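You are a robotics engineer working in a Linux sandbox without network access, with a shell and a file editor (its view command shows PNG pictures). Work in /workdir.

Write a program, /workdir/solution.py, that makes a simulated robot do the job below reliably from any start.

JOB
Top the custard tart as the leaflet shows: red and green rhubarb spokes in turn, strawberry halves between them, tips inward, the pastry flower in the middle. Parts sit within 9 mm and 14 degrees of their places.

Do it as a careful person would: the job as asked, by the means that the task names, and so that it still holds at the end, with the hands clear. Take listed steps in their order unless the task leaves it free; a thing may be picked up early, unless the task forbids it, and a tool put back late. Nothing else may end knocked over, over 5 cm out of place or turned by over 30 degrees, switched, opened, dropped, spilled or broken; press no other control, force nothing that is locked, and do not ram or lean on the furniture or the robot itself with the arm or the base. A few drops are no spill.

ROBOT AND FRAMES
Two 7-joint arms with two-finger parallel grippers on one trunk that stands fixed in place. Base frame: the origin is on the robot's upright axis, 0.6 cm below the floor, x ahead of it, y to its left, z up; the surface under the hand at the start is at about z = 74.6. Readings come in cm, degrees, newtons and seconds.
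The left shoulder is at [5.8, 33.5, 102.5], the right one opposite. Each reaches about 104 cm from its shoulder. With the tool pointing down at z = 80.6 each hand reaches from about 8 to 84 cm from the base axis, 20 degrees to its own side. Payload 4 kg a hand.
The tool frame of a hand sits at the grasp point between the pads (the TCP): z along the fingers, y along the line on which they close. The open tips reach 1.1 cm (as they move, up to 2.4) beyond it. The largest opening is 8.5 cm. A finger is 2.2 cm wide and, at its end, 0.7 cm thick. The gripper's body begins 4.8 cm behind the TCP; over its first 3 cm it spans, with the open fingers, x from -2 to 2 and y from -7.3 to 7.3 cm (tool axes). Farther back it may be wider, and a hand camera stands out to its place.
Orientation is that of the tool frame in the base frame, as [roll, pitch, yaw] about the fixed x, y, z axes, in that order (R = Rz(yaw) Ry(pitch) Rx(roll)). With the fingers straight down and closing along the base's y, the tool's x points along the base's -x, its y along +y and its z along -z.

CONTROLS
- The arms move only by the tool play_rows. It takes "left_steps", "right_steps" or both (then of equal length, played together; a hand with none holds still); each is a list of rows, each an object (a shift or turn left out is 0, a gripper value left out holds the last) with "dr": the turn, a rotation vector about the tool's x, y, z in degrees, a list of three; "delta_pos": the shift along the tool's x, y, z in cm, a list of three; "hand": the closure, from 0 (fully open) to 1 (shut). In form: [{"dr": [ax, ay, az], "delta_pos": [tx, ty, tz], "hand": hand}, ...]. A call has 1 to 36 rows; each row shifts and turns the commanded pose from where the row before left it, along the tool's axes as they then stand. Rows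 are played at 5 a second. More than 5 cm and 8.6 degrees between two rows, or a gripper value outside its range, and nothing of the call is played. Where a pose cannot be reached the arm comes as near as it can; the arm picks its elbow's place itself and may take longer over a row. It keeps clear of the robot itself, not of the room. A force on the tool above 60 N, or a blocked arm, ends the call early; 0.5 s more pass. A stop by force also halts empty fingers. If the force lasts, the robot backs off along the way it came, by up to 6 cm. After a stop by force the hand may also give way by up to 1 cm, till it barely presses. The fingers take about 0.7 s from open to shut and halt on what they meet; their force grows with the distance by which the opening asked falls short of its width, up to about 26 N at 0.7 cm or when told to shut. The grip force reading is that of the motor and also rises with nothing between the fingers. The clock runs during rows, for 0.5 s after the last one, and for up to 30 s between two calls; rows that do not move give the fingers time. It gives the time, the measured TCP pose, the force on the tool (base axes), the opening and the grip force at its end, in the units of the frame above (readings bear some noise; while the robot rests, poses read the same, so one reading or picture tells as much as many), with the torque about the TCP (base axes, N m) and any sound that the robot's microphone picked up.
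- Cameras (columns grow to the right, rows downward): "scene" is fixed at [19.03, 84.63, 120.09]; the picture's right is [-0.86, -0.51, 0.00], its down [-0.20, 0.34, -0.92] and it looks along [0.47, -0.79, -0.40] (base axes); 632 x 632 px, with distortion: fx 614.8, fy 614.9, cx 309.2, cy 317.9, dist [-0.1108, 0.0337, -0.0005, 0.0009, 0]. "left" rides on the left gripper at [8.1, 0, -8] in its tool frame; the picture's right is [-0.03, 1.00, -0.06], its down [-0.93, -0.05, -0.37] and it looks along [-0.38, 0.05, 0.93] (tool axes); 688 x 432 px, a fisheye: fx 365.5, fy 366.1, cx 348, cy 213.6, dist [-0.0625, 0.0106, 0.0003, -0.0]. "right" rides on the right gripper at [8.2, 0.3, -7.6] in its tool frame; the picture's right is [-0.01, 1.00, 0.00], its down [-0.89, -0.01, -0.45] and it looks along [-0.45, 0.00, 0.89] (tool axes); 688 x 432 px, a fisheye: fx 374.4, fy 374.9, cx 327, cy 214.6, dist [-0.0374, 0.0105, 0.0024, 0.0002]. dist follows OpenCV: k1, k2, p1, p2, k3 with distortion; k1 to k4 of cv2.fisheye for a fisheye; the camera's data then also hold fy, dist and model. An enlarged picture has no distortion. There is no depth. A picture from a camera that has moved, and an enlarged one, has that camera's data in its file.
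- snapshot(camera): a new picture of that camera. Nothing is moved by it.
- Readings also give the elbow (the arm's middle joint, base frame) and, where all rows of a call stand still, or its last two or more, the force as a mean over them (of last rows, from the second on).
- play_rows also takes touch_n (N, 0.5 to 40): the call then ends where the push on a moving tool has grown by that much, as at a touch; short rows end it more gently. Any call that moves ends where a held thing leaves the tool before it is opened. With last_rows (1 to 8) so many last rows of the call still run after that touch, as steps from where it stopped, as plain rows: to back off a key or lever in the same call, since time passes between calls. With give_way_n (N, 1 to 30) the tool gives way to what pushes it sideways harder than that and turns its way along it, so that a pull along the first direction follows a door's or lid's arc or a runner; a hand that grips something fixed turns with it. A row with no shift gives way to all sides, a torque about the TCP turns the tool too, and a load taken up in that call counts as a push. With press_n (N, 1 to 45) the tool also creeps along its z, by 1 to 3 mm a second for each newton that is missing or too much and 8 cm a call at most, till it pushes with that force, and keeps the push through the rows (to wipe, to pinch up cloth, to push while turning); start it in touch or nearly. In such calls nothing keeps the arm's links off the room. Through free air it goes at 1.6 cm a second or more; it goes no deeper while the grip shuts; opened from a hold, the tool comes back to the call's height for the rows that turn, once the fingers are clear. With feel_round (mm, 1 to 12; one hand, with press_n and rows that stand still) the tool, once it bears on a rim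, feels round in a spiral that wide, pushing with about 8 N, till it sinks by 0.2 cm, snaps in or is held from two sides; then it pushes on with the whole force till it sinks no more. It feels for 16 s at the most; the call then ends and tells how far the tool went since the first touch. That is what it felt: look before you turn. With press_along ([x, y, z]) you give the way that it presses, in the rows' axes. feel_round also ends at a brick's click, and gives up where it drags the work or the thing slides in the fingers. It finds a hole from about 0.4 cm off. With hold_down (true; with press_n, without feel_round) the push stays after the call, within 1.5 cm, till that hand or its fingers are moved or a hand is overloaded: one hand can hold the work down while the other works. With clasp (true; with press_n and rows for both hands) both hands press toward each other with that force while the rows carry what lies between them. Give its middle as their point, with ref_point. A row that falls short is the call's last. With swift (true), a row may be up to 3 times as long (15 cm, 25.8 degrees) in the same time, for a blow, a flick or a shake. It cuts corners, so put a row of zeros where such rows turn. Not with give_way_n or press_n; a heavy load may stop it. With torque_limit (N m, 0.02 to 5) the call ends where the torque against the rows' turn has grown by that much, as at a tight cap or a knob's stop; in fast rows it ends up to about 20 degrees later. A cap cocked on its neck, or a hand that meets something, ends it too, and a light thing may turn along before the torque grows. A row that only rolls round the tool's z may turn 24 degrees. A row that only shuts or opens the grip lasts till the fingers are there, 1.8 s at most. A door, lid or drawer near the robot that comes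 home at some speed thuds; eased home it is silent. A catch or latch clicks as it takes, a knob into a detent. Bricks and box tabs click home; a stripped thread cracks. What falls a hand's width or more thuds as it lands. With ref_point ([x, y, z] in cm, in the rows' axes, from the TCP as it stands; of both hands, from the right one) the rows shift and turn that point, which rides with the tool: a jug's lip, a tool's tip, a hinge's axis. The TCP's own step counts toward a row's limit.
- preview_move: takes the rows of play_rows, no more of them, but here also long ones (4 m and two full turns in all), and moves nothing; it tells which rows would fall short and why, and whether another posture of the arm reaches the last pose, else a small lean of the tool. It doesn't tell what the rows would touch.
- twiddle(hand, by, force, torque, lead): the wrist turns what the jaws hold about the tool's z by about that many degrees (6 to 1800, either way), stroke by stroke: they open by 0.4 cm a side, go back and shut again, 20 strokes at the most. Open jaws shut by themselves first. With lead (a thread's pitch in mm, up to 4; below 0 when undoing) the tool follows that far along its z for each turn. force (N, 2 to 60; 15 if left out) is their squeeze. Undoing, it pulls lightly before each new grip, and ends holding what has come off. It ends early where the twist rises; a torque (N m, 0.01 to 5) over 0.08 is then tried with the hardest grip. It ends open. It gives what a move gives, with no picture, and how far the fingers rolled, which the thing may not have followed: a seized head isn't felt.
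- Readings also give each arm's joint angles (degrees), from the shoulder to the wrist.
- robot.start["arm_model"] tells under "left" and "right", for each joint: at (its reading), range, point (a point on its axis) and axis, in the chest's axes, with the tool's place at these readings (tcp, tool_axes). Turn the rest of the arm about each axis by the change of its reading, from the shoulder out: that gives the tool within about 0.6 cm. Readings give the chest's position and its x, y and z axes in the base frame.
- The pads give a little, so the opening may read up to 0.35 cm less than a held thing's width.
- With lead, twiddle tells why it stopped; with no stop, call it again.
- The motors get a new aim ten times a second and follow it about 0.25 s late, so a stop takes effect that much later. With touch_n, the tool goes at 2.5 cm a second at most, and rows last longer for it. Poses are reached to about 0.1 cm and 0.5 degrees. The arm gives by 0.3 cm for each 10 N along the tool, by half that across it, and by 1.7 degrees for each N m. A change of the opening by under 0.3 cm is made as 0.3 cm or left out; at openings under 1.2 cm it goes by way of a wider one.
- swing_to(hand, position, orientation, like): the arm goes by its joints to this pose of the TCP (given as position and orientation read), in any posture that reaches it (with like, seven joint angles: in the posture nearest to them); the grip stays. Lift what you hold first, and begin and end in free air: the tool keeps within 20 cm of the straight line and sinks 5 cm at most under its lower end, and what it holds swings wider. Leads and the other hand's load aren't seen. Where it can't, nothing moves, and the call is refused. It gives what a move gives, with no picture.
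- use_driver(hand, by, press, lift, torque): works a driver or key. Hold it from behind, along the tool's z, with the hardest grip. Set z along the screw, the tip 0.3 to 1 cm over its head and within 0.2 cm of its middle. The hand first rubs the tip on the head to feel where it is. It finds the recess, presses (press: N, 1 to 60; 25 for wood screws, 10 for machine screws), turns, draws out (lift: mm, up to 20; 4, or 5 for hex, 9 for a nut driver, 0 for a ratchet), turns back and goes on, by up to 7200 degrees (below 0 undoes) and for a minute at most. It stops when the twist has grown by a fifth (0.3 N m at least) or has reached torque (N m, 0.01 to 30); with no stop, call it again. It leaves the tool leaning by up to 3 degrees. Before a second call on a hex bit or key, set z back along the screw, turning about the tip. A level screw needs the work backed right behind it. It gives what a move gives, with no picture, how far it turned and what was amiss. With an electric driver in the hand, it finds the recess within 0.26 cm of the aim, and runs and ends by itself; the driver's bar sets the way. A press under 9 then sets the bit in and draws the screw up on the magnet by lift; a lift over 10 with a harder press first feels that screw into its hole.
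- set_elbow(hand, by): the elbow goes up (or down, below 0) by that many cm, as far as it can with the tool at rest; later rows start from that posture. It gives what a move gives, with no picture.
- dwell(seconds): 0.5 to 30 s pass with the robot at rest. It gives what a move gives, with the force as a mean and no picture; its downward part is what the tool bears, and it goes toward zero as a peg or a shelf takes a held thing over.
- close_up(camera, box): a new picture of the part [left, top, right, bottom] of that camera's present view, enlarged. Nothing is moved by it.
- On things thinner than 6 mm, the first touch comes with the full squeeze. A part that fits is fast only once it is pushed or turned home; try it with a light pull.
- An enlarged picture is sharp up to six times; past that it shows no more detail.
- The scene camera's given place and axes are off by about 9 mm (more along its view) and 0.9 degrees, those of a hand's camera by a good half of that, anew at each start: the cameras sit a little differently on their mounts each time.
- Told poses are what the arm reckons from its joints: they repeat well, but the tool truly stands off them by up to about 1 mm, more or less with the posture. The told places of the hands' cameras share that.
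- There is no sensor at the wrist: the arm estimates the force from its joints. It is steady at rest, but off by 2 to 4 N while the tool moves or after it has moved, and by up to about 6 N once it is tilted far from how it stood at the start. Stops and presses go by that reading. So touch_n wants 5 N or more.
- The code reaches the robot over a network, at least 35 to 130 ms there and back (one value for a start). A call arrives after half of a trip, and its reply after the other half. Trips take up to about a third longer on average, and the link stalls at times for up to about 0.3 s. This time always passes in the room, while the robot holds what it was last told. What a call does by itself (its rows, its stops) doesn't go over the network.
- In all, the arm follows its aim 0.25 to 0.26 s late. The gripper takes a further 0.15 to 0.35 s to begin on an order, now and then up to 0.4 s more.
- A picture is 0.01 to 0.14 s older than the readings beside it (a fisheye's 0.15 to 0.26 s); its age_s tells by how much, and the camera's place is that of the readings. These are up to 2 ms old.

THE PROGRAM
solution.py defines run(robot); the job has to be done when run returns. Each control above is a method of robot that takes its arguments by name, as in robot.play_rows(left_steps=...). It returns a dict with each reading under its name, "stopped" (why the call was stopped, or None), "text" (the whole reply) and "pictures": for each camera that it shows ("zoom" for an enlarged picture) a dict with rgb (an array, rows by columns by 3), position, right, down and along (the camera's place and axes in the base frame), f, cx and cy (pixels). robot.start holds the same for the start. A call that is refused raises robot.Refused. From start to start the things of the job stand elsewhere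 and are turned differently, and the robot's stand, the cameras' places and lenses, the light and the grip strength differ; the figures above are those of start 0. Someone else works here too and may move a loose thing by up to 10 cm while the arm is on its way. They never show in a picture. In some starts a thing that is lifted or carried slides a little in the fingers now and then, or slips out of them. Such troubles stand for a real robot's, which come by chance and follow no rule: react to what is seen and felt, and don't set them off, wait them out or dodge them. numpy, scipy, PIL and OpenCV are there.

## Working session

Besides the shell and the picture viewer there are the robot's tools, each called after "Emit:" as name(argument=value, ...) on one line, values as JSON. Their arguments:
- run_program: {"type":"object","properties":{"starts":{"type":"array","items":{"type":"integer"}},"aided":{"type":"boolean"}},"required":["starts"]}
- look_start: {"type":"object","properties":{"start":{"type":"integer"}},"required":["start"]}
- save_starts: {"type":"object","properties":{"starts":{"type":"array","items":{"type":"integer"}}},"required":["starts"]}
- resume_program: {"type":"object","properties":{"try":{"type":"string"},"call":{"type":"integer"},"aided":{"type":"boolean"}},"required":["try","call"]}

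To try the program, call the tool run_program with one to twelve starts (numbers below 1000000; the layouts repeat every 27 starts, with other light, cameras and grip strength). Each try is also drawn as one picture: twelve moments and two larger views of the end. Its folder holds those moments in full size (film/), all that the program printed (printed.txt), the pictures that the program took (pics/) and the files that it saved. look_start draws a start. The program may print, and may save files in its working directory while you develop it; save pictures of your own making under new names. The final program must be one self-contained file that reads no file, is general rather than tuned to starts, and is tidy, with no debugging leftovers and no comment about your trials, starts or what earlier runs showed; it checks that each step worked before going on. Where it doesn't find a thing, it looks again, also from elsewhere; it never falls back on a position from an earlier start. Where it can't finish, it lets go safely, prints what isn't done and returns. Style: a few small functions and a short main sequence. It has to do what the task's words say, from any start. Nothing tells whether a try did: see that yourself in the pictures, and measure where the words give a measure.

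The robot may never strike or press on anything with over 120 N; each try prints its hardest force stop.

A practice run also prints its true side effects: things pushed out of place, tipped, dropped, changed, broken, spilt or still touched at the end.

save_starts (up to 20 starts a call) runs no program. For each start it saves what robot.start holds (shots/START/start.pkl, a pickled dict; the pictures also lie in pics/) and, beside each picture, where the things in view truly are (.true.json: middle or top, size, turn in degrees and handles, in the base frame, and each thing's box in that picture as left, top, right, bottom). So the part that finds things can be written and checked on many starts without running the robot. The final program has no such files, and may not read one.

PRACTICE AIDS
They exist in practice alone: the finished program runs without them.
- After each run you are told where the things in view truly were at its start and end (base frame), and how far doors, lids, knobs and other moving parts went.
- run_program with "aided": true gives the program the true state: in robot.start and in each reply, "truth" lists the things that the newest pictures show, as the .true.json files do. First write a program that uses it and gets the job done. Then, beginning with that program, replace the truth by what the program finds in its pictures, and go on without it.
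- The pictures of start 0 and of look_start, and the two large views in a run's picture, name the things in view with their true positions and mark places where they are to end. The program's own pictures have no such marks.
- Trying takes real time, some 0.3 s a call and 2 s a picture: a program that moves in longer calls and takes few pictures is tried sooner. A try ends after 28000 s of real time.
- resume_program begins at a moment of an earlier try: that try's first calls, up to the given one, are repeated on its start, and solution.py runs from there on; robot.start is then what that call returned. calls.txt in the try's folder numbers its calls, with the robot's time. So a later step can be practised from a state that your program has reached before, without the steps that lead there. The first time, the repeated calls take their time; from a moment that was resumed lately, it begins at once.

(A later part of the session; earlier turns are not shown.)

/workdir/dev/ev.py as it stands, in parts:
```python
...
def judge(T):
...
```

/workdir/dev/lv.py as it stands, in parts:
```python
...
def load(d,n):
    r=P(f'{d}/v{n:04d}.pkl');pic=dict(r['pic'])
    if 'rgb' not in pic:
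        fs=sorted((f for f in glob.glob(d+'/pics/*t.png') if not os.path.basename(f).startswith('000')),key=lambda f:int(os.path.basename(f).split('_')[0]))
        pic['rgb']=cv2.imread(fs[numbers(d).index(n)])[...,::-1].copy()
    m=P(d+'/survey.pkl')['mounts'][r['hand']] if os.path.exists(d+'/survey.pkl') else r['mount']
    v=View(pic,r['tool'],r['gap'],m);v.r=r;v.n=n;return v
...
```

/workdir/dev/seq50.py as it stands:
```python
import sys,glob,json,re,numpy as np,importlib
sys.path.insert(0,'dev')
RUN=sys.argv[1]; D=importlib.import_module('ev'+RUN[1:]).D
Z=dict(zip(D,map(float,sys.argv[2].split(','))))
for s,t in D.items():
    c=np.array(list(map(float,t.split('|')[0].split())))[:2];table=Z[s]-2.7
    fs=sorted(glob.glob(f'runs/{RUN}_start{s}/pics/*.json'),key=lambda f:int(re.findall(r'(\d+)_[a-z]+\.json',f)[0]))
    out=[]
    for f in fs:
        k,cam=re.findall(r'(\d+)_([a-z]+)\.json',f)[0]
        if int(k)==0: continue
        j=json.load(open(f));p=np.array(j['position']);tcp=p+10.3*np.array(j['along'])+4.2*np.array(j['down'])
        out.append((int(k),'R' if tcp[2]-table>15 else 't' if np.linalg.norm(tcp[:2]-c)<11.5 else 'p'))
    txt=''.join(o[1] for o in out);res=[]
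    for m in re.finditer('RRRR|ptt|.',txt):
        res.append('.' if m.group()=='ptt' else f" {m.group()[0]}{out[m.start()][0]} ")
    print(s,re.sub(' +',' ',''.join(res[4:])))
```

Emit:
run_program(starts=[138,140,143,145,146,147,149,150,152,155,157,160])

```text
start 138: the program ran to its end; ended at 1972 s after 1219 calls; force stops 0; side effects: none; picture: runs/051_start138/film.png
truly, at the start (base frame, cm): custard tart middle [66.5, 4.0, 74.4], turned -102.0 degrees; red rhubarb stick middle [60.9, 24.4, 74.5], turned -116.0 degrees; green rhubarb stick middle [66.0, 34.6, 74.5], turned 99.0 degrees; red rhubarb stick middle [79.9, 23.5, 74.5], turned 78.0 degrees; green rhubarb stick middle [66.5, 26.0, 74.5], turned 77.0 degrees; red rhubarb stick middle [81.3, 37.1, 74.3], turned -155.0 degrees; green rhubarb stick middle [71.1, 21.4, 74.5], turned -43.0 degrees; red rhubarb stick middle [83.9, 27.7, 74.5], turned 47.0 degrees; green rhubarb stick middle [71.8, 34.2, 74.5], turned -165.0 degrees; strawberry half middle [53.9, -14.4, 74.3], turned -139.0 degrees; strawberry half middle [59.2, -26.9, 74.6], turned -75.0 degrees; strawberry half middle [55.7, -33.1, 74.6], turned -163.0 degrees; strawberry half middle [62.3, -29.8, 74.6], turned 172.0 degrees; strawberry half middle [78.0, -22.0, 74.6], turned -103.0 degrees; strawberry half middle [76.7, -15.7, 74.6], turned 168.0 degrees; strawberry half middle [56.6, -17.6, 74.6], turned 89.0 degrees
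truly, at the end (base frame, cm): custard tart middle [66.5, 4.0, 74.4], turned -102.0 degrees; red rhubarb stick middle [60.3, 4.1, 75.7], turned 179.0 degrees; green rhubarb stick middle [71.0, 8.4, 75.7], turned -135.0 degrees; red rhubarb stick middle [73.0, 3.7, 75.7], turned -2.0 degrees; green rhubarb stick middle [62.5, 8.7, 75.7], turned -50.0 degrees; red rhubarb stick middle [66.2, -2.4, 75.7], turned 88.0 degrees; green rhubarb stick middle [62.0, -0.4, 75.7], turned -136.0 degrees; red rhubarb stick middle [66.6, 10.3, 75.7], turned -91.0 degrees; green rhubarb stick middle [70.8, -0.8, 75.7], turned -49.0 degrees; strawberry half middle [74.0, 0.5, 75.8], turned 151.0 degrees; strawberry half middle [74.1, 6.7, 75.8], turned -161.0 degrees; strawberry half middle [59.4, 7.4, 75.8], turned -27.0 degrees; strawberry half middle [58.9, 1.2, 75.8], turned 19.0 degrees; strawberry half middle [69.9, 11.3, 75.8], turned -119.0 degrees; strawberry half middle [63.7, 11.6, 75.8], turned -72.0 degrees; strawberry half middle [63.1, -3.6, 75.8], turned 62.0 degrees
The tart is topped.

start 140: the program ran to its end; ended at 2024 s after 1198 calls; force stops 0; side effects: none; picture: runs/051_start140/film.png
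truly, at the start (base frame, cm): custard tart middle [66.1, 6.9, 74.7], turned -71.0 degrees; red rhubarb stick middle [62.9, 24.2, 74.8], turned -144.0 degrees; green rhubarb stick middle [73.9, 44.9, 74.0], turned -1.0 degrees; red rhubarb stick middle [65.5, 36.2, 74.8], turned 60.0 degrees; green rhubarb stick middle [77.1, 29.2, 74.0], turned 83.0 degrees; red rhubarb stick middle [64.1, 41.1, 74.8], turned -103.0 degrees; green rhubarb stick middle [64.2, 30.7, 74.8], turned -35.0 degrees; red rhubarb stick middle [71.5, 33.6, 74.8], turned -152.0 degrees; green rhubarb stick middle [51.8, 22.3, 74.8], turned -62.0 degrees; strawberry half middle [55.1, -14.1, 74.1], turned -100.0 degrees; strawberry half middle [61.1, -25.4, 74.9], turned 25.0 degrees; strawberry half middle [71.3, -14.2, 74.9], turned 143.0 degrees; strawberry half middle [69.0, -8.9, 74.9], turned 180.0 degrees; strawberry half middle [81.0, -9.3, 74.9], turned 69.0 degrees; strawberry half middle [70.9, -22.6, 74.9], turned 72.0 degrees; strawberry half middle [76.3, -15.8, 74.9], turned -7.0 degrees
truly, at the end (base frame, cm): custard tart middle [66.1, 6.9, 74.7], turned -71.0 degrees; red rhubarb stick middle [61.4, 11.1, 76.0], turned 136.0 degrees; green rhubarb stick middle [59.8, 6.9, 76.0], turned -3.0 degrees; red rhubarb stick middle [70.3, 11.4, 76.0], turned -132.0 degrees; green rhubarb stick middle [66.3, 0.4, 76.0], turned 92.0 degrees; red rhubarb stick middle [70.7, 2.5, 76.0], turned -42.0 degrees; green rhubarb stick middle [72.2, 7.1, 76.0], turned -175.0 degrees; red rhubarb stick middle [61.7, 2.2, 76.0], turned -131.0 degrees; green rhubarb stick middle [66.1, 13.2, 76.0], turned 92.0 degrees; strawberry half middle [69.3, -0.7, 76.1], turned 111.0 degrees; strawberry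 half middle [69.1, 14.5, 76.1], turned -113.0 degrees; strawberry half middle [73.6, 3.8, 76.1], turned 156.0 degrees; strawberry half middle [58.4, 3.5, 76.1], turned 21.0 degrees; strawberry half middle [63.1, -0.9, 76.1], turned 64.0 degrees; strawberry half middle [73.6, 10.1, 76.1], turned -157.0 degrees; strawberry half middle [58.5, 9.7, 76.1], turned -25.0 degrees
The tart is topped.

start 143: the program ran to its end; ended at 2030 s after 1264 calls; force stops 0; side effects: none; picture: runs/051_start143/film.png
truly, at the start (base frame, cm): custard tart middle [64.4, -1.5, 76.2], turned -102.0 degrees; red rhubarb stick middle [73.7, 29.3, 76.3], turned 165.0 degrees; green rhubarb stick middle [52.8, 25.4, 76.3], turned -87.0 degrees; red rhubarb stick middle [69.3, 23.8, 76.3], turned -1.0 degrees; green rhubarb stick middle [71.0, 13.4, 76.3], turned -42.0 degrees; red rhubarb stick middle [67.1, 35.7, 76.0], turned 91.0 degrees; green rhubarb stick middle [63.6, 18.1, 76.3], turned -12.0 degrees; red rhubarb stick middle [56.7, 37.5, 75.9], turned -180.0 degrees; green rhubarb stick middle [72.6, 19.0, 76.3], turned 28.0 degrees; strawberry half middle [55.6, -13.9, 76.4], turned -120.0 degrees; strawberry half middle [49.6, -30.6, 76.4], turned 73.0 degrees; strawberry half middle [54.6, -20.6, 76.4], turned -169.0 degrees; strawberry half middle [71.8, -29.4, 76.4], turned -114.0 degrees; strawberry half middle [59.9, -15.0, 76.4], turned -96.0 degrees; strawberry half middle [58.2, -24.5, 76.4], turned 145.0 degrees; strawberry half middle [71.5, -23.2, 76.4], turned -153.0 degrees
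truly, at the end (base frame, cm): custard tart middle [64.4, -1.5, 76.2], turned -102.0 degrees; red rhubarb stick middle [58.1, -1.4, 77.5], turned 179.0 degrees; green rhubarb stick middle [69.4, 2.8, 77.5], turned 44.0 degrees; red rhubarb stick middle [65.0, 4.8, 77.5], turned 86.0 degrees; green rhubarb stick middle [60.2, 2.9, 77.5], turned 133.0 degrees; red rhubarb stick middle [64.2, -8.1, 77.5], turned -90.0 degrees; green rhubarb stick middle [68.9, -6.2, 77.5], turned -45.0 degrees; red rhubarb stick middle [71.0, -2.2, 77.5], turned 174.0 degrees; green rhubarb stick middle [59.7, -5.9, 77.5], turned 41.0 degrees; strawberry half middle [67.9, 5.6, 77.6], turned -118.0 degrees; strawberry half middle [67.1, -9.2, 77.6], turned 112.0 degrees; strawberry half middle [71.9, -5.2, 77.6], turned 153.0 degrees; strawberry half middle [61.0, -8.6, 77.6], turned 63.0 degrees; strawberry half middle [61.8, 6.1, 77.6], turned -73.0 degrees; strawberry half middle [56.8, -4.3, 77.6], turned 17.0 degrees; strawberry half middle [72.2, 1.2, 77.6], turned -161.0 degrees
The tart is topped.

start 145: the program ran to its end; ended at 1947 s after 1169 calls; force stops 0; side effects: none; picture: runs/051_start145/film.png
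truly, at the start (base frame, cm): custard tart middle [68.7, 9.0, 75.3], turned -77.0 degrees; red rhubarb stick middle [72.2, 33.1, 75.5], turned -93.0 degrees; green rhubarb stick middle [54.2, 30.8, 75.5], turned 97.0 degrees; red rhubarb stick middle [56.8, -16.3, 75.5], turned 172.0 degrees; green rhubarb stick middle [67.2, 35.7, 75.5], turned -27.0 degrees; red rhubarb stick middle [78.9, 44.6, 74.7], turned -14.0 degrees; green rhubarb stick middle [60.2, 24.9, 74.7], turned -178.0 degrees; red rhubarb stick middle [80.3, 30.5, 75.1], turned -70.0 degrees; green rhubarb stick middle [59.0, 34.9, 75.5], turned 155.0 degrees; strawberry half middle [70.0, -13.6, 75.5], turned -50.0 degrees; strawberry half middle [63.2, -15.7, 75.5], turned -100.0 degrees; strawberry half middle [63.1, -5.9, 75.5], turned -21.0 degrees; strawberry half middle [69.5, -7.0, 75.5], turned 123.0 degrees; strawberry half middle [56.6, -12.2, 75.5], turned -109.0 degrees; strawberry half middle [55.9, 44.0, 75.5], turned 157.0 degrees; strawberry half middle [75.8, -10.2, 75.5], turned -140.0 degrees
truly, at the end (base frame, cm): custard tart middle [68.7, 9.0, 75.3], turned -77.0 degrees; red rhubarb stick middle [68.0, 15.2, 76.7], turned 97.0 degrees; green rhubarb stick middle [73.2, 13.4, 76.7], turned -134.0 degrees; red rhubarb stick middle [62.5, 8.3, 76.7], turned -171.0 degrees; green rhubarb stick middle [64.8, 4.0, 76.7], turned -126.0 degrees; red rhubarb stick middle [75.2, 9.6, 76.7], turned -179.0 degrees; green rhubarb stick middle [73.5, 4.7, 76.7], turned 138.0 degrees; red rhubarb stick middle [69.1, 2.6, 76.7], turned 94.0 degrees; green rhubarb stick middle [64.0, 13.1, 76.7], turned -41.0 degrees; strawberry half middle [66.2, 1.2, 76.7], turned 71.0 degrees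; strawberry half middle [61.5, 5.3, 76.7], turned 25.0 degrees; strawberry half middle [71.3, 16.7, 76.7], turned -109.0 degrees; strawberry half middle [65.3, 16.3, 76.7], turned -66.0 degrees; strawberry half middle [60.9, 11.6, 76.7], turned -19.0 degrees; strawberry half middle [75.9, 12.6, 76.7], turned -155.0 degrees; strawberry half middle [76.5, 6.3, 76.7], turned 159.0 degrees
The tart is topped.

start 146: the program ran to its end; ended at 1833 s after 1143 calls; force stops 0; side effects: none; picture: runs/051_start146/film.png
truly, at the start (base frame, cm): custard tart middle [62.9, 5.1, 74.5], turned -87.0 degrees; red rhubarb stick middle [61.4, 22.4, 74.7], turned 7.0 degrees; green rhubarb stick middle [64.3, 33.1, 74.7], turned -72.0 degrees; red rhubarb stick middle [54.4, 27.0, 74.7], turned -65.0 degrees; green rhubarb stick middle [62.7, 26.4, 74.7], turned 170.0 degrees; red rhubarb stick middle [67.8, 35.7, 74.7], turned -74.0 degrees; green rhubarb stick middle [72.5, 28.6, 74.7], turned 24.0 degrees; red rhubarb stick middle [72.6, 21.7, 74.7], turned -50.0 degrees; green rhubarb stick middle [75.0, 35.6, 74.7], turned 73.0 degrees; strawberry half middle [57.0, -14.5, 74.7], turned -119.0 degrees; strawberry half middle [54.6, -19.3, 74.7], turned -39.0 degrees; strawberry half middle [59.4, -20.0, 74.7], turned 159.0 degrees; strawberry half middle [81.6, -23.1, 73.9], turned -66.0 degrees; strawberry half middle [67.2, -20.5, 74.7], turned -141.0 degrees; strawberry half middle [62.8, -12.0, 74.7], turned 40.0 degrees; strawberry half middle [71.4, -13.4, 74.7], turned -30.0 degrees
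truly, at the end (base frame, cm): custard tart middle [62.9, 5.1, 74.5], turned -87.0 degrees; red rhubarb stick middle [62.6, 11.4, 75.9], turned -88.0 degrees; green rhubarb stick middle [58.4, 9.3, 75.9], turned 136.0 degrees; red rhubarb stick middle [63.0, -1.4, 75.9], turned -89.0 degrees; green rhubarb stick middle [67.2, 9.8, 75.9], turned 50.0 degrees; red rhubarb stick middle [69.3, 5.4, 75.9], turned 3.0 degrees; green rhubarb stick middle [58.6, 0.3, 75.9], turned 47.0 degrees; red rhubarb stick middle [56.7, 4.5, 75.9], turned -174.0 degrees; green rhubarb stick middle [67.7, 0.8, 75.9], turned 141.0 degrees; strawberry half middle [65.6, 12.8, 75.9], turned -111.0 degrees; strawberry half middle [59.4, 12.6, 75.9], turned -64.0 degrees; strawberry half middle [66.4, -2.2, 75.9], turned 115.0 degrees; strawberry half middle [70.9, 2.2, 75.9], turned 159.0 degrees; strawberry half middle [55.7, 1.6, 75.9], turned 25.0 degrees; strawberry half middle [55.2, 7.7, 75.9], turned -20.0 degrees; strawberry half middle [60.2, -2.7, 75.9], turned 71.0 degrees
The tart is topped.

start 147: the program ran to its end; ended at 2068 s after 1246 calls; force stops 0; side effects: none; picture: runs/051_start147/film.png
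truly, at the start (base frame, cm): custard tart middle [67.1, 1.2, 74.4], turned -62.0 degrees; red rhubarb stick middle [64.8, 22.1, 74.6], turned 27.0 degrees; green rhubarb stick middle [53.1, 17.1, 73.8], turned 114.0 degrees; red rhubarb stick middle [77.6, 23.0, 74.6], turned -48.0 degrees; green rhubarb stick middle [66.5, 29.3, 74.6], turned 39.0 degrees; red rhubarb stick middle [66.1, 38.7, 73.8], turned -161.0 degrees; green rhubarb stick middle [72.0, 21.2, 74.6], turned -49.0 degrees; red rhubarb stick middle [57.9, 21.7, 74.6], turned 87.0 degrees; green rhubarb stick middle [75.8, 30.5, 74.6], turned 133.0 degrees; strawberry half middle [61.5, -21.4, 74.6], turned 27.0 degrees; strawberry half middle [57.4, -33.7, 73.8], turned -5.0 degrees; strawberry half middle [63.5, -27.1, 74.6], turned -70.0 degrees; strawberry half middle [70.7, -16.6, 74.6], turned 138.0 degrees; strawberry half middle [74.6, -29.8, 74.6], turned 88.0 degrees; strawberry half middle [55.9, -21.9, 73.8], turned -84.0 degrees; strawberry half middle [82.6, -15.6, 74.6], turned -24.0 degrees
truly, at the end (base frame, cm): custard tart middle [61.1, -0.8, 74.4], turned -63.0 degrees; red rhubarb stick middle [56.5, 3.5, 75.8], turned -41.0 degrees; green rhubarb stick middle [61.1, -7.2, 75.8], turned 88.0 degrees; red rhubarb stick middle [65.7, 3.9, 75.7], turned 48.0 degrees; green rhubarb stick middle [54.8, -0.7, 75.8], turned -3.0 degrees; red rhubarb stick middle [56.5, -5.2, 75.8], turned -137.0 degrees; green rhubarb stick middle [67.5, -0.8, 75.8], turned 0.0 degrees; red rhubarb stick middle [65.8, -5.4, 75.8], turned 137.0 degrees; green rhubarb stick middle [61.3, 5.5, 75.8], turned -93.0 degrees; strawberry half middle [68.6, 2.4, 75.8], turned -159.0 degrees; strawberry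 half middle [53.5, -3.9, 75.8], turned 21.0 degrees; strawberry half middle [68.5, -3.8, 75.8], turned 160.0 degrees; strawberry half middle [64.0, 6.8, 75.8], turned -118.0 degrees; strawberry half middle [64.2, -8.2, 75.8], turned 111.0 degrees; strawberry half middle [58.1, -8.2, 75.8], turned 64.0 degrees; strawberry half middle [53.4, 2.4, 75.8], turned -24.0 degrees
The tart is topped.

start 149: the program ran to its end; ended at 1716 s after 1046 calls; force stops 0; side effects: none; picture: runs/051_start149/film.png
truly, at the start (base frame, cm): custard tart middle [65.6, 8.4, 74.7], turned -93.0 degrees; red rhubarb stick middle [59.5, 37.3, 74.9], turned 13.0 degrees; green rhubarb stick middle [54.8, 25.4, 74.9], turned 169.0 degrees; red rhubarb stick middle [72.8, 37.4, 74.9], turned -14.0 degrees; green rhubarb stick middle [69.5, 22.5, 74.9], turned -40.0 degrees; red rhubarb stick middle [72.8, 28.8, 74.9], turned 133.0 degrees; green rhubarb stick middle [81.9, 43.7, 74.1], turned -175.0 degrees; red rhubarb stick middle [77.7, 33.5, 74.9], turned -139.0 degrees; green rhubarb stick middle [66.7, 35.0, 74.9], turned -177.0 degrees; strawberry half middle [81.6, -7.5, 74.2], turned 83.0 degrees; strawberry half middle [59.0, -17.4, 75.0], turned -57.0 degrees; strawberry half middle [54.0, -23.6, 75.0], turned 179.0 degrees; strawberry half middle [67.4, -9.4, 75.0], turned 41.0 degrees; strawberry half middle [61.7, -12.9, 75.0], turned 98.0 degrees; strawberry half middle [77.6, -19.5, 75.0], turned -2.0 degrees; strawberry half middle [61.6, -8.5, 75.0], turned 170.0 degrees
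truly, at the end (base frame, cm): custard tart middle [65.6, 8.4, 74.7], turned -93.0 degrees; red rhubarb stick middle [60.6, 3.9, 76.1], turned 39.0 degrees; green rhubarb stick middle [65.3, 1.9, 76.1], turned -93.0 degrees; red rhubarb stick middle [61.2, 12.9, 76.1], turned -45.0 degrees; green rhubarb stick middle [59.4, 9.1, 76.1], turned -5.0 degrees; red rhubarb stick middle [70.0, 3.7, 76.1], turned 134.0 degrees; green rhubarb stick middle [71.9, 8.2, 76.1], turned 179.0 degrees; red rhubarb stick middle [70.4, 12.6, 76.1], turned 42.0 degrees; green rhubarb stick middle [66.0, 14.8, 76.1], turned 87.0 degrees; strawberry half middle [58.0, 5.8, 76.2], turned 17.0 degrees; strawberry half middle [68.9, 15.7, 76.2], turned -117.0 degrees; strawberry half middle [68.3, 1.0, 76.2], turned 107.0 degrees; strawberry half middle [62.1, 1.1, 76.2], turned 63.0 degrees; strawberry half middle [73.4, 11.2, 76.2], turned -159.0 degrees; strawberry half middle [58.2, 11.9, 76.2], turned -30.0 degrees; strawberry half middle [72.9, 4.9, 76.2], turned 153.0 degrees
The tart is topped.

start 150: the program ran to its end; ended at 1900 s after 1122 calls; force stops 0; side effects: none; picture: runs/051_start150/film.png
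truly, at the start (base frame, cm): custard tart middle [66.8, -6.8, 76.3], turned -65.0 degrees; red rhubarb stick middle [73.6, 26.4, 76.5], turned 90.0 degrees; green rhubarb stick middle [68.8, 25.8, 76.5], turned 67.0 degrees; red rhubarb stick middle [55.0, 28.8, 75.7], turned 23.0 degrees; green rhubarb stick middle [71.2, 31.6, 76.5], turned 94.0 degrees; red rhubarb stick middle [64.6, 25.8, 76.5], turned 71.0 degrees; green rhubarb stick middle [65.4, 13.5, 76.5], turned 7.0 degrees; red rhubarb stick middle [59.2, 20.1, 76.5], turned 37.0 degrees; green rhubarb stick middle [79.9, 16.9, 76.5], turned 91.0 degrees; strawberry half middle [58.5, -27.4, 76.5], turned 35.0 degrees; strawberry half middle [58.8, -33.0, 76.1], turned -84.0 degrees; strawberry half middle [85.1, -29.4, 76.5], turned 9.0 degrees; strawberry half middle [68.8, -25.1, 76.5], turned -155.0 degrees; strawberry half middle [71.6, -30.1, 76.5], turned -141.0 degrees; strawberry half middle [65.5, -32.3, 76.5], turned 38.0 degrees; strawberry half middle [77.2, -20.5, 76.5], turned -107.0 degrees
truly, at the end (base frame, cm): custard tart middle [66.8, -6.8, 76.3], turned -65.0 degrees; red rhubarb stick middle [73.0, -6.8, 77.7], turned -179.0 degrees; green rhubarb stick middle [71.3, -11.2, 77.7], turned 137.0 degrees; red rhubarb stick middle [65.9, -13.2, 77.7], turned -99.0 degrees; green rhubarb stick middle [62.6, -1.9, 77.7], turned -50.0 degrees; red rhubarb stick middle [67.2, -0.4, 77.7], turned -95.0 degrees; green rhubarb stick middle [71.6, -2.2, 77.7], turned 42.0 degrees; red rhubarb stick middle [60.3, -6.5, 77.7], turned -2.0 degrees; green rhubarb stick middle [62.1, -11.3, 77.7], turned 45.0 degrees; strawberry half middle [74.4, -3.8, 77.7], turned -161.0 degrees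; strawberry half middle [59.0, -9.7, 77.7], turned 18.0 degrees; strawberry half middle [63.4, -14.0, 77.7], turned 64.0 degrees; strawberry half middle [74.0, -10.1, 77.7], turned 154.0 degrees; strawberry half middle [64.0, 0.8, 77.7], turned -71.0 degrees; strawberry half middle [69.6, -14.3, 77.7], turned 109.0 degrees; strawberry half middle [70.2, 0.6, 77.7], turned -118.0 degrees
The tart is topped.

start 152: the program ran to its end; ended at 1935 s after 1189 calls; force stops 0; side effects: none; picture: runs/051_start152/film.png
truly, at the start (base frame, cm): custard tart middle [69.5, 3.0, 75.6], turned -104.0 degrees; red rhubarb stick middle [72.8, 26.3, 75.8], turned 59.0 degrees; green rhubarb stick middle [54.1, 26.6, 75.8], turned 85.0 degrees; red rhubarb stick middle [62.4, 36.2, 75.8], turned 153.0 degrees; green rhubarb stick middle [60.0, 29.2, 75.8], turned 3.0 degrees; red rhubarb stick middle [65.5, 23.3, 75.8], turned 164.0 degrees; green rhubarb stick middle [67.9, 37.2, 75.8], turned -69.0 degrees; red rhubarb stick middle [69.9, 40.6, 75.8], turned -90.0 degrees; green rhubarb stick middle [54.5, 34.9, 75.8], turned -126.0 degrees; strawberry half middle [62.1, -13.5, 75.8], turned -119.0 degrees; strawberry half middle [56.4, -14.9, 75.8], turned -163.0 degrees; strawberry half middle [56.9, -21.6, 75.8], turned 108.0 degrees; strawberry half middle [64.9, -18.2, 75.8], turned 14.0 degrees; strawberry half middle [58.1, -25.6, 75.8], turned 45.0 degrees; strawberry half middle [66.4, -29.0, 75.8], turned -131.0 degrees; strawberry half middle [74.8, -13.6, 75.8], turned 74.0 degrees
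truly, at the end (base frame, cm): custard tart middle [69.5, 3.0, 75.6], turned -104.0 degrees; red rhubarb stick middle [63.2, 2.3, 77.0], turned 6.0 degrees; green rhubarb stick middle [64.9, 7.3, 77.0], turned -43.0 degrees; red rhubarb stick middle [69.9, -3.4, 77.0], turned 96.0 degrees; green rhubarb stick middle [73.7, 8.0, 77.0], turned -130.0 degrees; red rhubarb stick middle [69.3, 9.2, 77.0], turned -89.0 degrees; green rhubarb stick middle [65.2, -1.6, 77.0], turned -132.0 degrees; red rhubarb stick middle [75.8, 3.6, 77.0], turned 6.0 degrees; green rhubarb stick middle [74.3, -1.3, 77.0], turned -42.0 degrees; strawberry half middle [77.3, 0.4, 77.0], turned 160.0 degrees; strawberry half middle [65.9, 10.3, 77.0], turned -66.0 degrees; strawberry half middle [76.8, 6.7, 77.0], turned -154.0 degrees; strawberry half middle [62.2, -0.6, 77.0], turned 25.0 degrees; strawberry half middle [62.0, 5.6, 77.0], turned -16.0 degrees; strawberry half middle [72.1, 10.8, 77.0], turned -112.0 degrees; strawberry half middle [67.0, -4.8, 77.0], turned 70.0 degrees
The tart is topped.

start 155: the program ran to its end; ended at 1970 s after 1196 calls; force stops 0; side effects: none; picture: runs/051_start155/film.png
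truly, at the start (base frame, cm): custard tart middle [67.7, 3.8, 75.6], turned -73.0 degrees; red rhubarb stick middle [55.2, 36.6, 75.7], turned -160.0 degrees; green rhubarb stick middle [77.8, 35.8, 75.7], turned 77.0 degrees; red rhubarb stick middle [66.7, 32.9, 75.7], turned 132.0 degrees; green rhubarb stick middle [63.8, 21.3, 75.7], turned 57.0 degrees; red rhubarb stick middle [76.2, 25.1, 75.7], turned -84.0 degrees; green rhubarb stick middle [69.3, 24.3, 75.7], turned 127.0 degrees; red rhubarb stick middle [55.8, 24.3, 75.7], turned 25.0 degrees; green rhubarb stick middle [60.0, 30.5, 75.7], turned -106.0 degrees; strawberry half middle [82.9, -8.2, 75.0], turned -83.0 degrees; strawberry half middle [70.4, -21.9, 75.8], turned 36.0 degrees; strawberry half middle [66.8, -14.4, 75.8], turned -35.0 degrees; strawberry half middle [59.7, -17.1, 75.8], turned -118.0 degrees; strawberry half middle [74.5, -14.4, 75.8], turned 58.0 degrees; strawberry half middle [65.3, -25.2, 75.8], turned 108.0 degrees; strawberry half middle [71.6, -28.2, 75.8], turned -112.0 degrees
truly, at the end (base frame, cm): custard tart middle [67.7, 3.8, 75.6], turned -73.0 degrees; red rhubarb stick middle [67.9, 10.3, 76.9], turned 89.0 degrees; green rhubarb stick middle [72.0, -1.0, 76.9], turned -46.0 degrees; red rhubarb stick middle [74.1, 3.7, 76.9], turned 179.0 degrees; green rhubarb stick middle [72.5, 8.1, 76.9], turned -136.0 degrees; red rhubarb stick middle [67.6, -2.6, 76.9], turned -88.0 degrees; green rhubarb stick middle [63.1, 8.4, 76.9], turned -47.0 degrees; red rhubarb stick middle [61.2, 4.0, 76.9], turned -1.0 degrees; green rhubarb stick middle [63.2, -0.8, 76.9], turned -134.0 degrees; strawberry half middle [70.9, 11.3, 77.0], turned -116.0 degrees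; strawberry half middle [70.8, -3.7, 77.0], turned 111.0 degrees; strawberry half middle [64.6, -3.6, 77.0], turned 68.0 degrees; strawberry half middle [60.2, 7.0, 77.0], turned -23.0 degrees; strawberry half middle [60.4, 0.8, 77.0], turned 21.0 degrees; strawberry half middle [64.8, 11.4, 77.0], turned -69.0 degrees; strawberry half middle [75.1, 0.6, 77.0], turned 154.0 degrees
The tart is topped.

start 157: the program ran to its end; ended at 2039 s after 1196 calls; force stops 0; side effects: none; picture: runs/051_start157/film.png
truly, at the start (base frame, cm): custard tart middle [62.9, 8.8, 76.2], turned -84.0 degrees; red rhubarb stick middle [49.8, 31.2, 76.0], turned 114.0 degrees; green rhubarb stick middle [56.9, 23.6, 76.4], turned 159.0 degrees; red rhubarb stick middle [67.1, 26.2, 76.4], turned 167.0 degrees; green rhubarb stick middle [67.3, 38.3, 76.4], turned 22.0 degrees; red rhubarb stick middle [61.9, 30.5, 76.4], turned 94.0 degrees; green rhubarb stick middle [59.1, 37.0, 76.4], turned 57.0 degrees; red rhubarb stick middle [75.4, 40.9, 76.2], turned -32.0 degrees; green rhubarb stick middle [75.5, 30.8, 76.4], turned -5.0 degrees; strawberry half middle [59.2, -9.9, 76.4], turned -130.0 degrees; strawberry half middle [53.0, -7.6, 75.6], turned -53.0 degrees; strawberry half middle [56.3, -14.2, 76.4], turned -62.0 degrees; strawberry half middle [66.2, -8.6, 76.4], turned 120.0 degrees; strawberry half middle [71.9, -10.8, 76.4], turned 160.0 degrees; strawberry half middle [78.4, -15.9, 76.4], turned 138.0 degrees; strawberry half middle [55.7, -23.0, 76.4], turned -10.0 degrees
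truly, at the end (base frame, cm): custard tart middle [62.9, 8.8, 76.2], turned -84.0 degrees; red rhubarb stick middle [62.4, 2.6, 77.6], turned 85.0 degrees; green rhubarb stick middle [58.7, 13.4, 77.6], turned -48.0 degrees; red rhubarb stick middle [63.1, 15.3, 77.6], turned 86.0 degrees; green rhubarb stick middle [58.3, 4.3, 77.6], turned 45.0 degrees; red rhubarb stick middle [69.2, 8.3, 77.6], turned 177.0 degrees; green rhubarb stick middle [67.2, 4.1, 77.6], turned 133.0 degrees; red rhubarb stick middle [56.6, 9.4, 77.6], turned 175.0 degrees; green rhubarb stick middle [67.6, 13.1, 77.6], turned -136.0 degrees; strawberry half middle [55.0, 6.0, 77.6], turned 19.0 degrees; strawberry half middle [70.3, 11.4, 77.6], turned -161.0 degrees; strawberry half middle [55.4, 12.2, 77.6], turned -27.0 degrees; strawberry half middle [60.1, 16.2, 77.6], turned -72.0 degrees; strawberry half middle [59.4, 1.3, 77.6], turned 63.0 degrees; strawberry half middle [66.3, 15.9, 77.6], turned -117.0 degrees; strawberry half middle [70.1, 5.2, 77.6], turned 153.0 degrees
The tart is topped.

start 160: the program ran to its end; ended at 1639 s after 1025 calls; force stops 0; side effects: none; picture: runs/051_start160/film.png
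truly, at the start (base frame, cm): custard tart middle [65.0, 0.3, 76.1], turned -104.0 degrees; red rhubarb stick middle [56.6, 24.3, 76.3], turned 86.0 degrees; green rhubarb stick middle [53.2, 27.0, 76.3], turned 82.0 degrees; red rhubarb stick middle [61.6, 28.9, 76.3], turned 16.0 degrees; green rhubarb stick middle [54.6, 19.4, 76.3], turned -20.0 degrees; red rhubarb stick middle [68.5, 24.3, 76.3], turned 149.0 degrees; green rhubarb stick middle [62.8, 17.1, 76.3], turned -124.0 degrees; red rhubarb stick middle [76.6, 29.3, 76.3], turned -167.0 degrees; green rhubarb stick middle [71.2, 16.3, 76.3], turned 129.0 degrees; strawberry half middle [61.0, -17.0, 76.3], turned 152.0 degrees; strawberry half middle [54.2, -19.9, 75.5], turned 30.0 degrees; strawberry half middle [82.5, -20.2, 76.3], turned 83.0 degrees; strawberry half middle [69.6, -22.4, 76.3], turned -33.0 degrees; strawberry half middle [63.5, -21.3, 76.3], turned 144.0 degrees; strawberry half middle [65.5, -30.5, 76.3], turned 19.0 degrees; strawberry half middle [77.1, -21.1, 76.3], turned 14.0 degrees
truly, at the end (base frame, cm): custard tart middle [65.0, 0.3, 76.1], turned -104.0 degrees; red rhubarb stick middle [64.5, 6.6, 77.5], turned -86.0 degrees; green rhubarb stick middle [69.0, 5.0, 77.5], turned -129.0 degrees; red rhubarb stick middle [71.4, 0.8, 77.5], turned -174.0 degrees; green rhubarb stick middle [60.1, 4.6, 77.5], turned -39.0 degrees; red rhubarb stick middle [65.5, -6.2, 77.5], turned -85.0 degrees; green rhubarb stick middle [60.7, -4.6, 77.5], turned -134.0 degrees; red rhubarb stick middle [58.7, 0.1, 77.5], turned -178.0 degrees; green rhubarb stick middle [69.7, -4.0, 77.5], turned 138.0 degrees; strawberry half middle [67.6, 7.8, 77.5], turned -112.0 degrees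; strawberry half middle [68.6, -6.9, 77.5], turned 115.0 degrees; strawberry half middle [57.5, -3.4, 77.5], turned 21.0 degrees; strawberry half middle [57.3, 2.9, 77.5], turned -21.0 degrees; strawberry half middle [61.3, 7.4, 77.5], turned -65.0 degrees; strawberry half middle [72.1, 3.9, 77.5], turned -153.0 degrees; strawberry half middle [62.5, -7.4, 77.5], turned 71.0 degrees
The tart is topped.
```

```bash
cd /workdir && cat > dev/ev51.py <<'E'
import sys; sys.path.insert(0,'dev')
from ev import judge
D={
138:"66.5 4.0 0|60.3 4.1 179|71.0 8.4 -135|73.0 3.7 -2|62.5 8.7 -50|66.2 -2.4 88|62.0 -0.4 -136|66.6 10.3 -91|70.8 -0.8 -49|74.0 0.5 151|74.1 6.7 -161|59.4 7.4 -27|58.9 1.2 19|69.9 11.3 -119|63.7 11.6 -72|63.1 -3.6 62",
140:"66.1 6.9 0|61.4 11.1 136|59.8 6.9 -3|70.3 11.4 -132|66.3 0.4 92|70.7 2.5 -42|72.2 7.1 -175|61.7 2.2 -131|66.1 13.2 92|69.3 -0.7 111|69.1 14.5 -113|73.6 3.8 156|58.4 3.5 21|63.1 -0.9 64|73.6 10.1 -157|58.5 9.7 -25",
143:"64.4 -1.5 0|58.1 -1.4 179|69.4 2.8 44|65.0 4.8 86|60.2 2.9 133|64.2 -8.1 -90|68.9 -6.2 -45|71.0 -2.2 174|59.7 -5.9 41|67.9 5.6 -118|67.1 -9.2 112|71.9 -5.2 153|61.0 -8.6 63|61.8 6.1 -73|56.8 -4.3 17|72.2 1.2 -161",
145:"68.7 9.0 0|68.0 15.2 97|73.2 13.4 -134|62.5 8.3 -171|64.8 4.0 -126|75.2 9.6 -179|73.5 4.7 138|69.1 2.6 94|64.0 13.1 -41|66.2 1.2 71|61.5 5.3 25|71.3 16.7 -109|65.3 16.3 -66|60.9 11.6 -19|75.9 12.6 -155|76.5 6.3 159",
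146:"62.9 5.1 0|62.6 11.4 -88|58.4 9.3 136|63.0 -1.4 -89|67.2 9.8 50|69.3 5.4 3|58.6 0.3 47|56.7 4.5 -174|67.7 0.8 141|65.6 12.8 -111|59.4 12.6 -64|66.4 -2.2 115|70.9 2.2 159|55.7 1.6 25|55.2 7.7 -20|60.2 -2.7 71",
147:"61.1 -0.8 0|56.5 3.5 -41|61.1 -7.2 88|65.7 3.9 48|54.8 -0.7 -3|56.5 -5.2 -137|67.5 -0.8 0|65.8 -5.4 137|61.3 5.5 -93|68.6 2.4 -159|53.5 -3.9 21|68.5 -3.8 160|64.0 6.8 -118|64.2 -8.2 111|58.1 -8.2 64|53.4 2.4 -24",
149:"65.6 8.4 0|60.6 3.9 39|65.3 1.9 -93|61.2 12.9 -45|59.4 9.1 -5|70.0 3.7 134|71.9 8.2 179|70.4 12.6 42|66.0 14.8 87|58.0 5.8 17|68.9 15.7 -117|68.3 1.0 107|62.1 1.1 63|73.4 11.2 -159|58.2 11.9 -30|72.9 4.9 153",
150:"66.8 -6.8 0|73.0 -6.8 -179|71.3 -11.2 137|65.9 -13.2 -99|62.6 -1.9 -50|67.2 -0.4 -95|71.6 -2.2 42|60.3 -6.5 -2|62.1 -11.3 45|74.4 -3.8 -161|59.0 -9.7 18|63.4 -14.0 64|74.0 -10.1 154|64.0 0.8 -71|69.6 -14.3 109|70.2 0.6 -118",
152:"69.5 3.0 0|63.2 2.3 6|64.9 7.3 -43|69.9 -3.4 96|73.7 8.0 -130|69.3 9.2 -89|65.2 -1.6 -132|75.8 3.6 6|74.3 -1.3 -42|77.3 0.4 160|65.9 10.3 -66|76.8 6.7 -154|62.2 -0.6 25|62.0 5.6 -16|72.1 10.8 -112|67.0 -4.8 70",
155:"67.7 3.8 0|67.9 10.3 89|72.0 -1.0 -46|74.1 3.7 179|72.5 8.1 -136|67.6 -2.6 -88|63.1 8.4 -47|61.2 4.0 -1|63.2 -0.8 -134|70.9 11.3 -116|70.8 -3.7 111|64.6 -3.6 68|60.2 7.0 -23|60.4 0.8 21|64.8 11.4 -69|75.1 0.6 154",
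157:"62.9 8.8 0|62.4 2.6 85|58.7 13.4 -48|63.1 15.3 86|58.3 4.3 45|69.2 8.3 177|67.2 4.1 133|56.6 9.4 175|67.6 13.1 -136|55.0 6.0 19|70.3 11.4 -161|55.4 12.2 -27|60.1 16.2 -72|59.4 1.3 63|66.3 15.9 -117|70.1 5.2 153",
160:"65.0 0.3 0|64.5 6.6 -86|69.0 5.0 -129|71.4 0.8 -174|60.1 4.6 -39|65.5 -6.2 -85|60.7 -4.6 -134|58.7 0.1 -178|69.7 -4.0 138|67.6 7.8 -112|68.6 -6.9 115|57.5 -3.4 21|57.3 2.9 -21|61.3 7.4 -65|72.1 3.9 -153|62.5 -7.4 71"}
N=['custard']+['red','green']*4+['straw']*7
if __name__=='__main__':
  for s,t in D.items():
    R=[list(map(float,x.split())) for x in t.split('|')]
    print(s,judge([dict(name=n,centre=[r[0],r[1],0],yaw=r[2]) for n,r in zip(N,R)]))
E
Z=75.7,76.0,77.5,76.7,75.9,75.8,76.1,77.7,77.0,76.9,77.6,77.5
python dev/ev51.py; python dev/fin50.py 051 $Z; python dev/seq50.py 051 $Z
```

```text
138 OK  n15 sticks max 0.34cm 3deg; berries max 0.28cm, yaws [-4, -1, -2, -1, -4, -2, -3] z 0.0..0.0
140 OK  n15 sticks max 0.30cm 4deg; berries max 0.29cm, yaws [-3, -2, -3, -3, -5, -1, -4] z 0.0..0.0
143 OK  n15 sticks max 0.42cm 3deg; berries max 0.26cm, yaws [-2, 2, -2, -2, -2, -2, 0] z 0.0..0.0
145 OK  n15 sticks max 0.53cm 5deg; berries max 0.23cm, yaws [0, -2, 0, -2, 0, -2, -2] z 0.0..0.0
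146 OK  n15 sticks max 0.33cm 3deg; berries max 0.38cm, yaws [-2, 0, 0, -2, 0, 0, 0] z 0.0..0.0
147 OK  n15 sticks max 0.25cm 4deg; berries max 0.21cm, yaws [-2, -2, 2, -6, -2, -4, -2] z 0.0..0.0
149 OK  n15 sticks max 0.41cm 3deg; berries max 0.26cm, yaws [-2, -2, -2, -2, 2, -4, -2] z 0.0..0.0
150 OK  n15 sticks max 0.65cm 7deg; berries max 0.21cm, yaws [-1, -2, -1, -1, -1, -1, -3] z 0.0..0.0
152 OK  n15 sticks max 0.29cm 3deg; berries max 0.20cm, yaws [-1, -2, 0, -1, 3, -3, -1] z 0.0..0.0
155 OK  n15 sticks max 0.24cm 3deg; berries max 0.27cm, yaws [-2, 0, 2, 0, 0, 0, -2] z 0.0..0.0
157 OK  n15 sticks max 0.28cm 3deg; berries max 0.29cm, yaws [0, 0, -2, -2, -2, -2, -2] z 0.0..0.0
160 OK  n15 sticks max 0.26cm 3deg; berries max 0.24cm, yaws [-4, -2, -6, -2, -2, 0, 0] z 0.0..0.0
138 flower off 0.17 cm, petals -1 deg
140 flower off 0.12 cm, petals -3 deg
143 flower off 0.28 cm, petals -8 deg
145 flower off 0.16 cm, petals -11 deg
146 flower off 0.09 cm, petals 3 deg
147 flower off 0.10 cm, petals 1 deg
149 flower off 0.07 cm, petals 1 deg
150 flower off 0.15 cm, petals 3 deg
152 flower off 0.17 cm, petals -0 deg
155 flower off 0.15 cm, petals -2 deg
157 flower off 0.01 cm, petals -1 deg
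160 flower off 0.07 cm, petals -0 deg
138 .... p374 R421 ............ p1099 R1209 . R1273 
140 ................ R1002 t1017 t1058 t1065 p1072 R1129 . R1195 t1208 t1240 t1247 R1252 
143 ... p297 R348 p362 t402 R418 . p482 R536 ............. R1316 
145 .... p419 R466 .... p657 t719 R723 t741 p747 R752 ..... p1038 t1091 R1095 t1117 .. R1223 
146 .............. R934 .. p1075 R1127 . R1196 
147 . p194 t235 R239 R261 R275 t289 t371 t380 ............... p1173 R1224 . R1300 
149 ............... p923 R975 .. R1097 
150 ................ p1059 R1105 . R1173 
152 . p188 R202 ......... p744 t794 R798 t816 ..... p1109 R1172 . R1242 
155 ............ p798 t864 R868 t885 .. p1021 t1079 R1083 t1100 p1105 R1161 . R1249 
157 ... p269 R340 . p414 R460 ....... p842 t905 R909 t927 .. p1068 R1073 ... R1250 
160 ................. R1074 
```

```bash
cd /workdir && python - <<'E'
import cv2,glob,numpy as np,re,json
s=147
fs={int(re.findall(r'(\d+)_[a-z]+\.png',f)[0]):f for f in glob.glob(f'runs/051_start{s}/pics/*.png')}
ks=[k for k in sorted(fs) if 170<k<385]
print(ks)
T=[]
for k in [ks[0],ks[1],194,235,239,289]:
    j=json.load(open(fs[k][:-4]+'.json'));im=cv2.imread(fs[k])
    for c,col in(((67.1,1.2),(255,255,0)),((61.1,-.8),(255,0,255))):
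        a=np.radians(np.arange(0,360,4));P=np.stack([c[0]+11.3*np.cos(a),c[1]+11.3*np.sin(a),0*a+75.8],1)
        L=(P-j['position'])@np.array([j['right'],j['down'],j['along']]).T
        r=np.hypot(L[...,0],L[...,1])+1e-9;t=np.arctan2(r,L[...,2]);q=t*np.polyval([*j['dist'][::-1],1],t*t)/r
        for u,v in zip(L[:,0]*q*j['f']+j['cx'],L[:,1]*q*j['fy']+j['cy']):cv2.circle(im,(int(u),int(v)),2,col,-1)
    im=cv2.resize(im,None,fx=.75,fy=.75);cv2.putText(im,f'{s} {k}',(4,20),0,.7,(0,255,255),2);T.append(im);print(k,fs[k][-9:],j['position'])
cv2.imwrite('dev/evt051b.png',np.vstack([np.hstack(T[i:i+3]) for i in range(0,len(T),3)]))
E
sed -n 176,242p runs/051_start147/calls.txt | awk '{printf "%s:%s:%s ",$1,$2,substr($4,1,2)}'
```

```text
[179, 187, 194, 235, 239, 242, 245, 249, 261, 264, 267, 270, 275, 278, 281, 284, 289, 371, 380, 384]
179 right.png [58.73, 4.62, 87.82]
187 right.png [58.81, 4.6, 87.84]
194 _left.png [57.64, 14.02, 89.24]
235 _left.png [66.62, 15.27, 89.18]
239 _left.png [63.24, 12.22, 101.95]
289 _left.png [60.05, -2.05, 89.2]
176:334.0:pl 177:335.3:pl 178:336.6:pl 179:337.9:pl 180:339.3:pl 181:340.6:pl 182:341.9:pl 183:343.2:pl 184:344.6:pl 185:345.9:pl 186:347.2:pl 187:348.5:pl 188:349.8:pl 189:351.1:pl 190:352.5:pl 191:353.8:pl 192:355.1:pl 193:356.2:dw 194:357.6:pl 195:358.9:pl 196:360.2:pl 197:361.7:pl 198:362.9:pl 199:364.7:pl 200:375.2:sw 201:376.3:dw 202:376.4:sn 203:378.0:sw 204:379.9:sw 205:380.9:dw 206:381.1:sn 207:386.6:sw 208:387.7:dw 209:387.8:sn 210:393.1:sw 211:394.2:dw 212:394.4:sn 213:399.9:sw 214:401.0:dw 215:401.1:sn 216:405.0:sw 217:406.6:pl 218:409.8:pl 219:411.0:pl 220:412.6:pl 221:414.1:pl 222:415.5:pl 223:416.9:sw 224:421.2:sw 225:422.3:dw 226:422.4:sn 227:428.0:sw 228:429.1:dw 229:429.2:sn 230:434.5:sw 231:435.6:dw 232:435.8:sn 233:441.2:sw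 234:442.3:dw 235:442.4:sn 236:444.4:pl 237:446.6:sw 238:447.7:dw 239:447.8:sn 240:453.4:sw 241:454.5:dw 242:454.6:sn 
```

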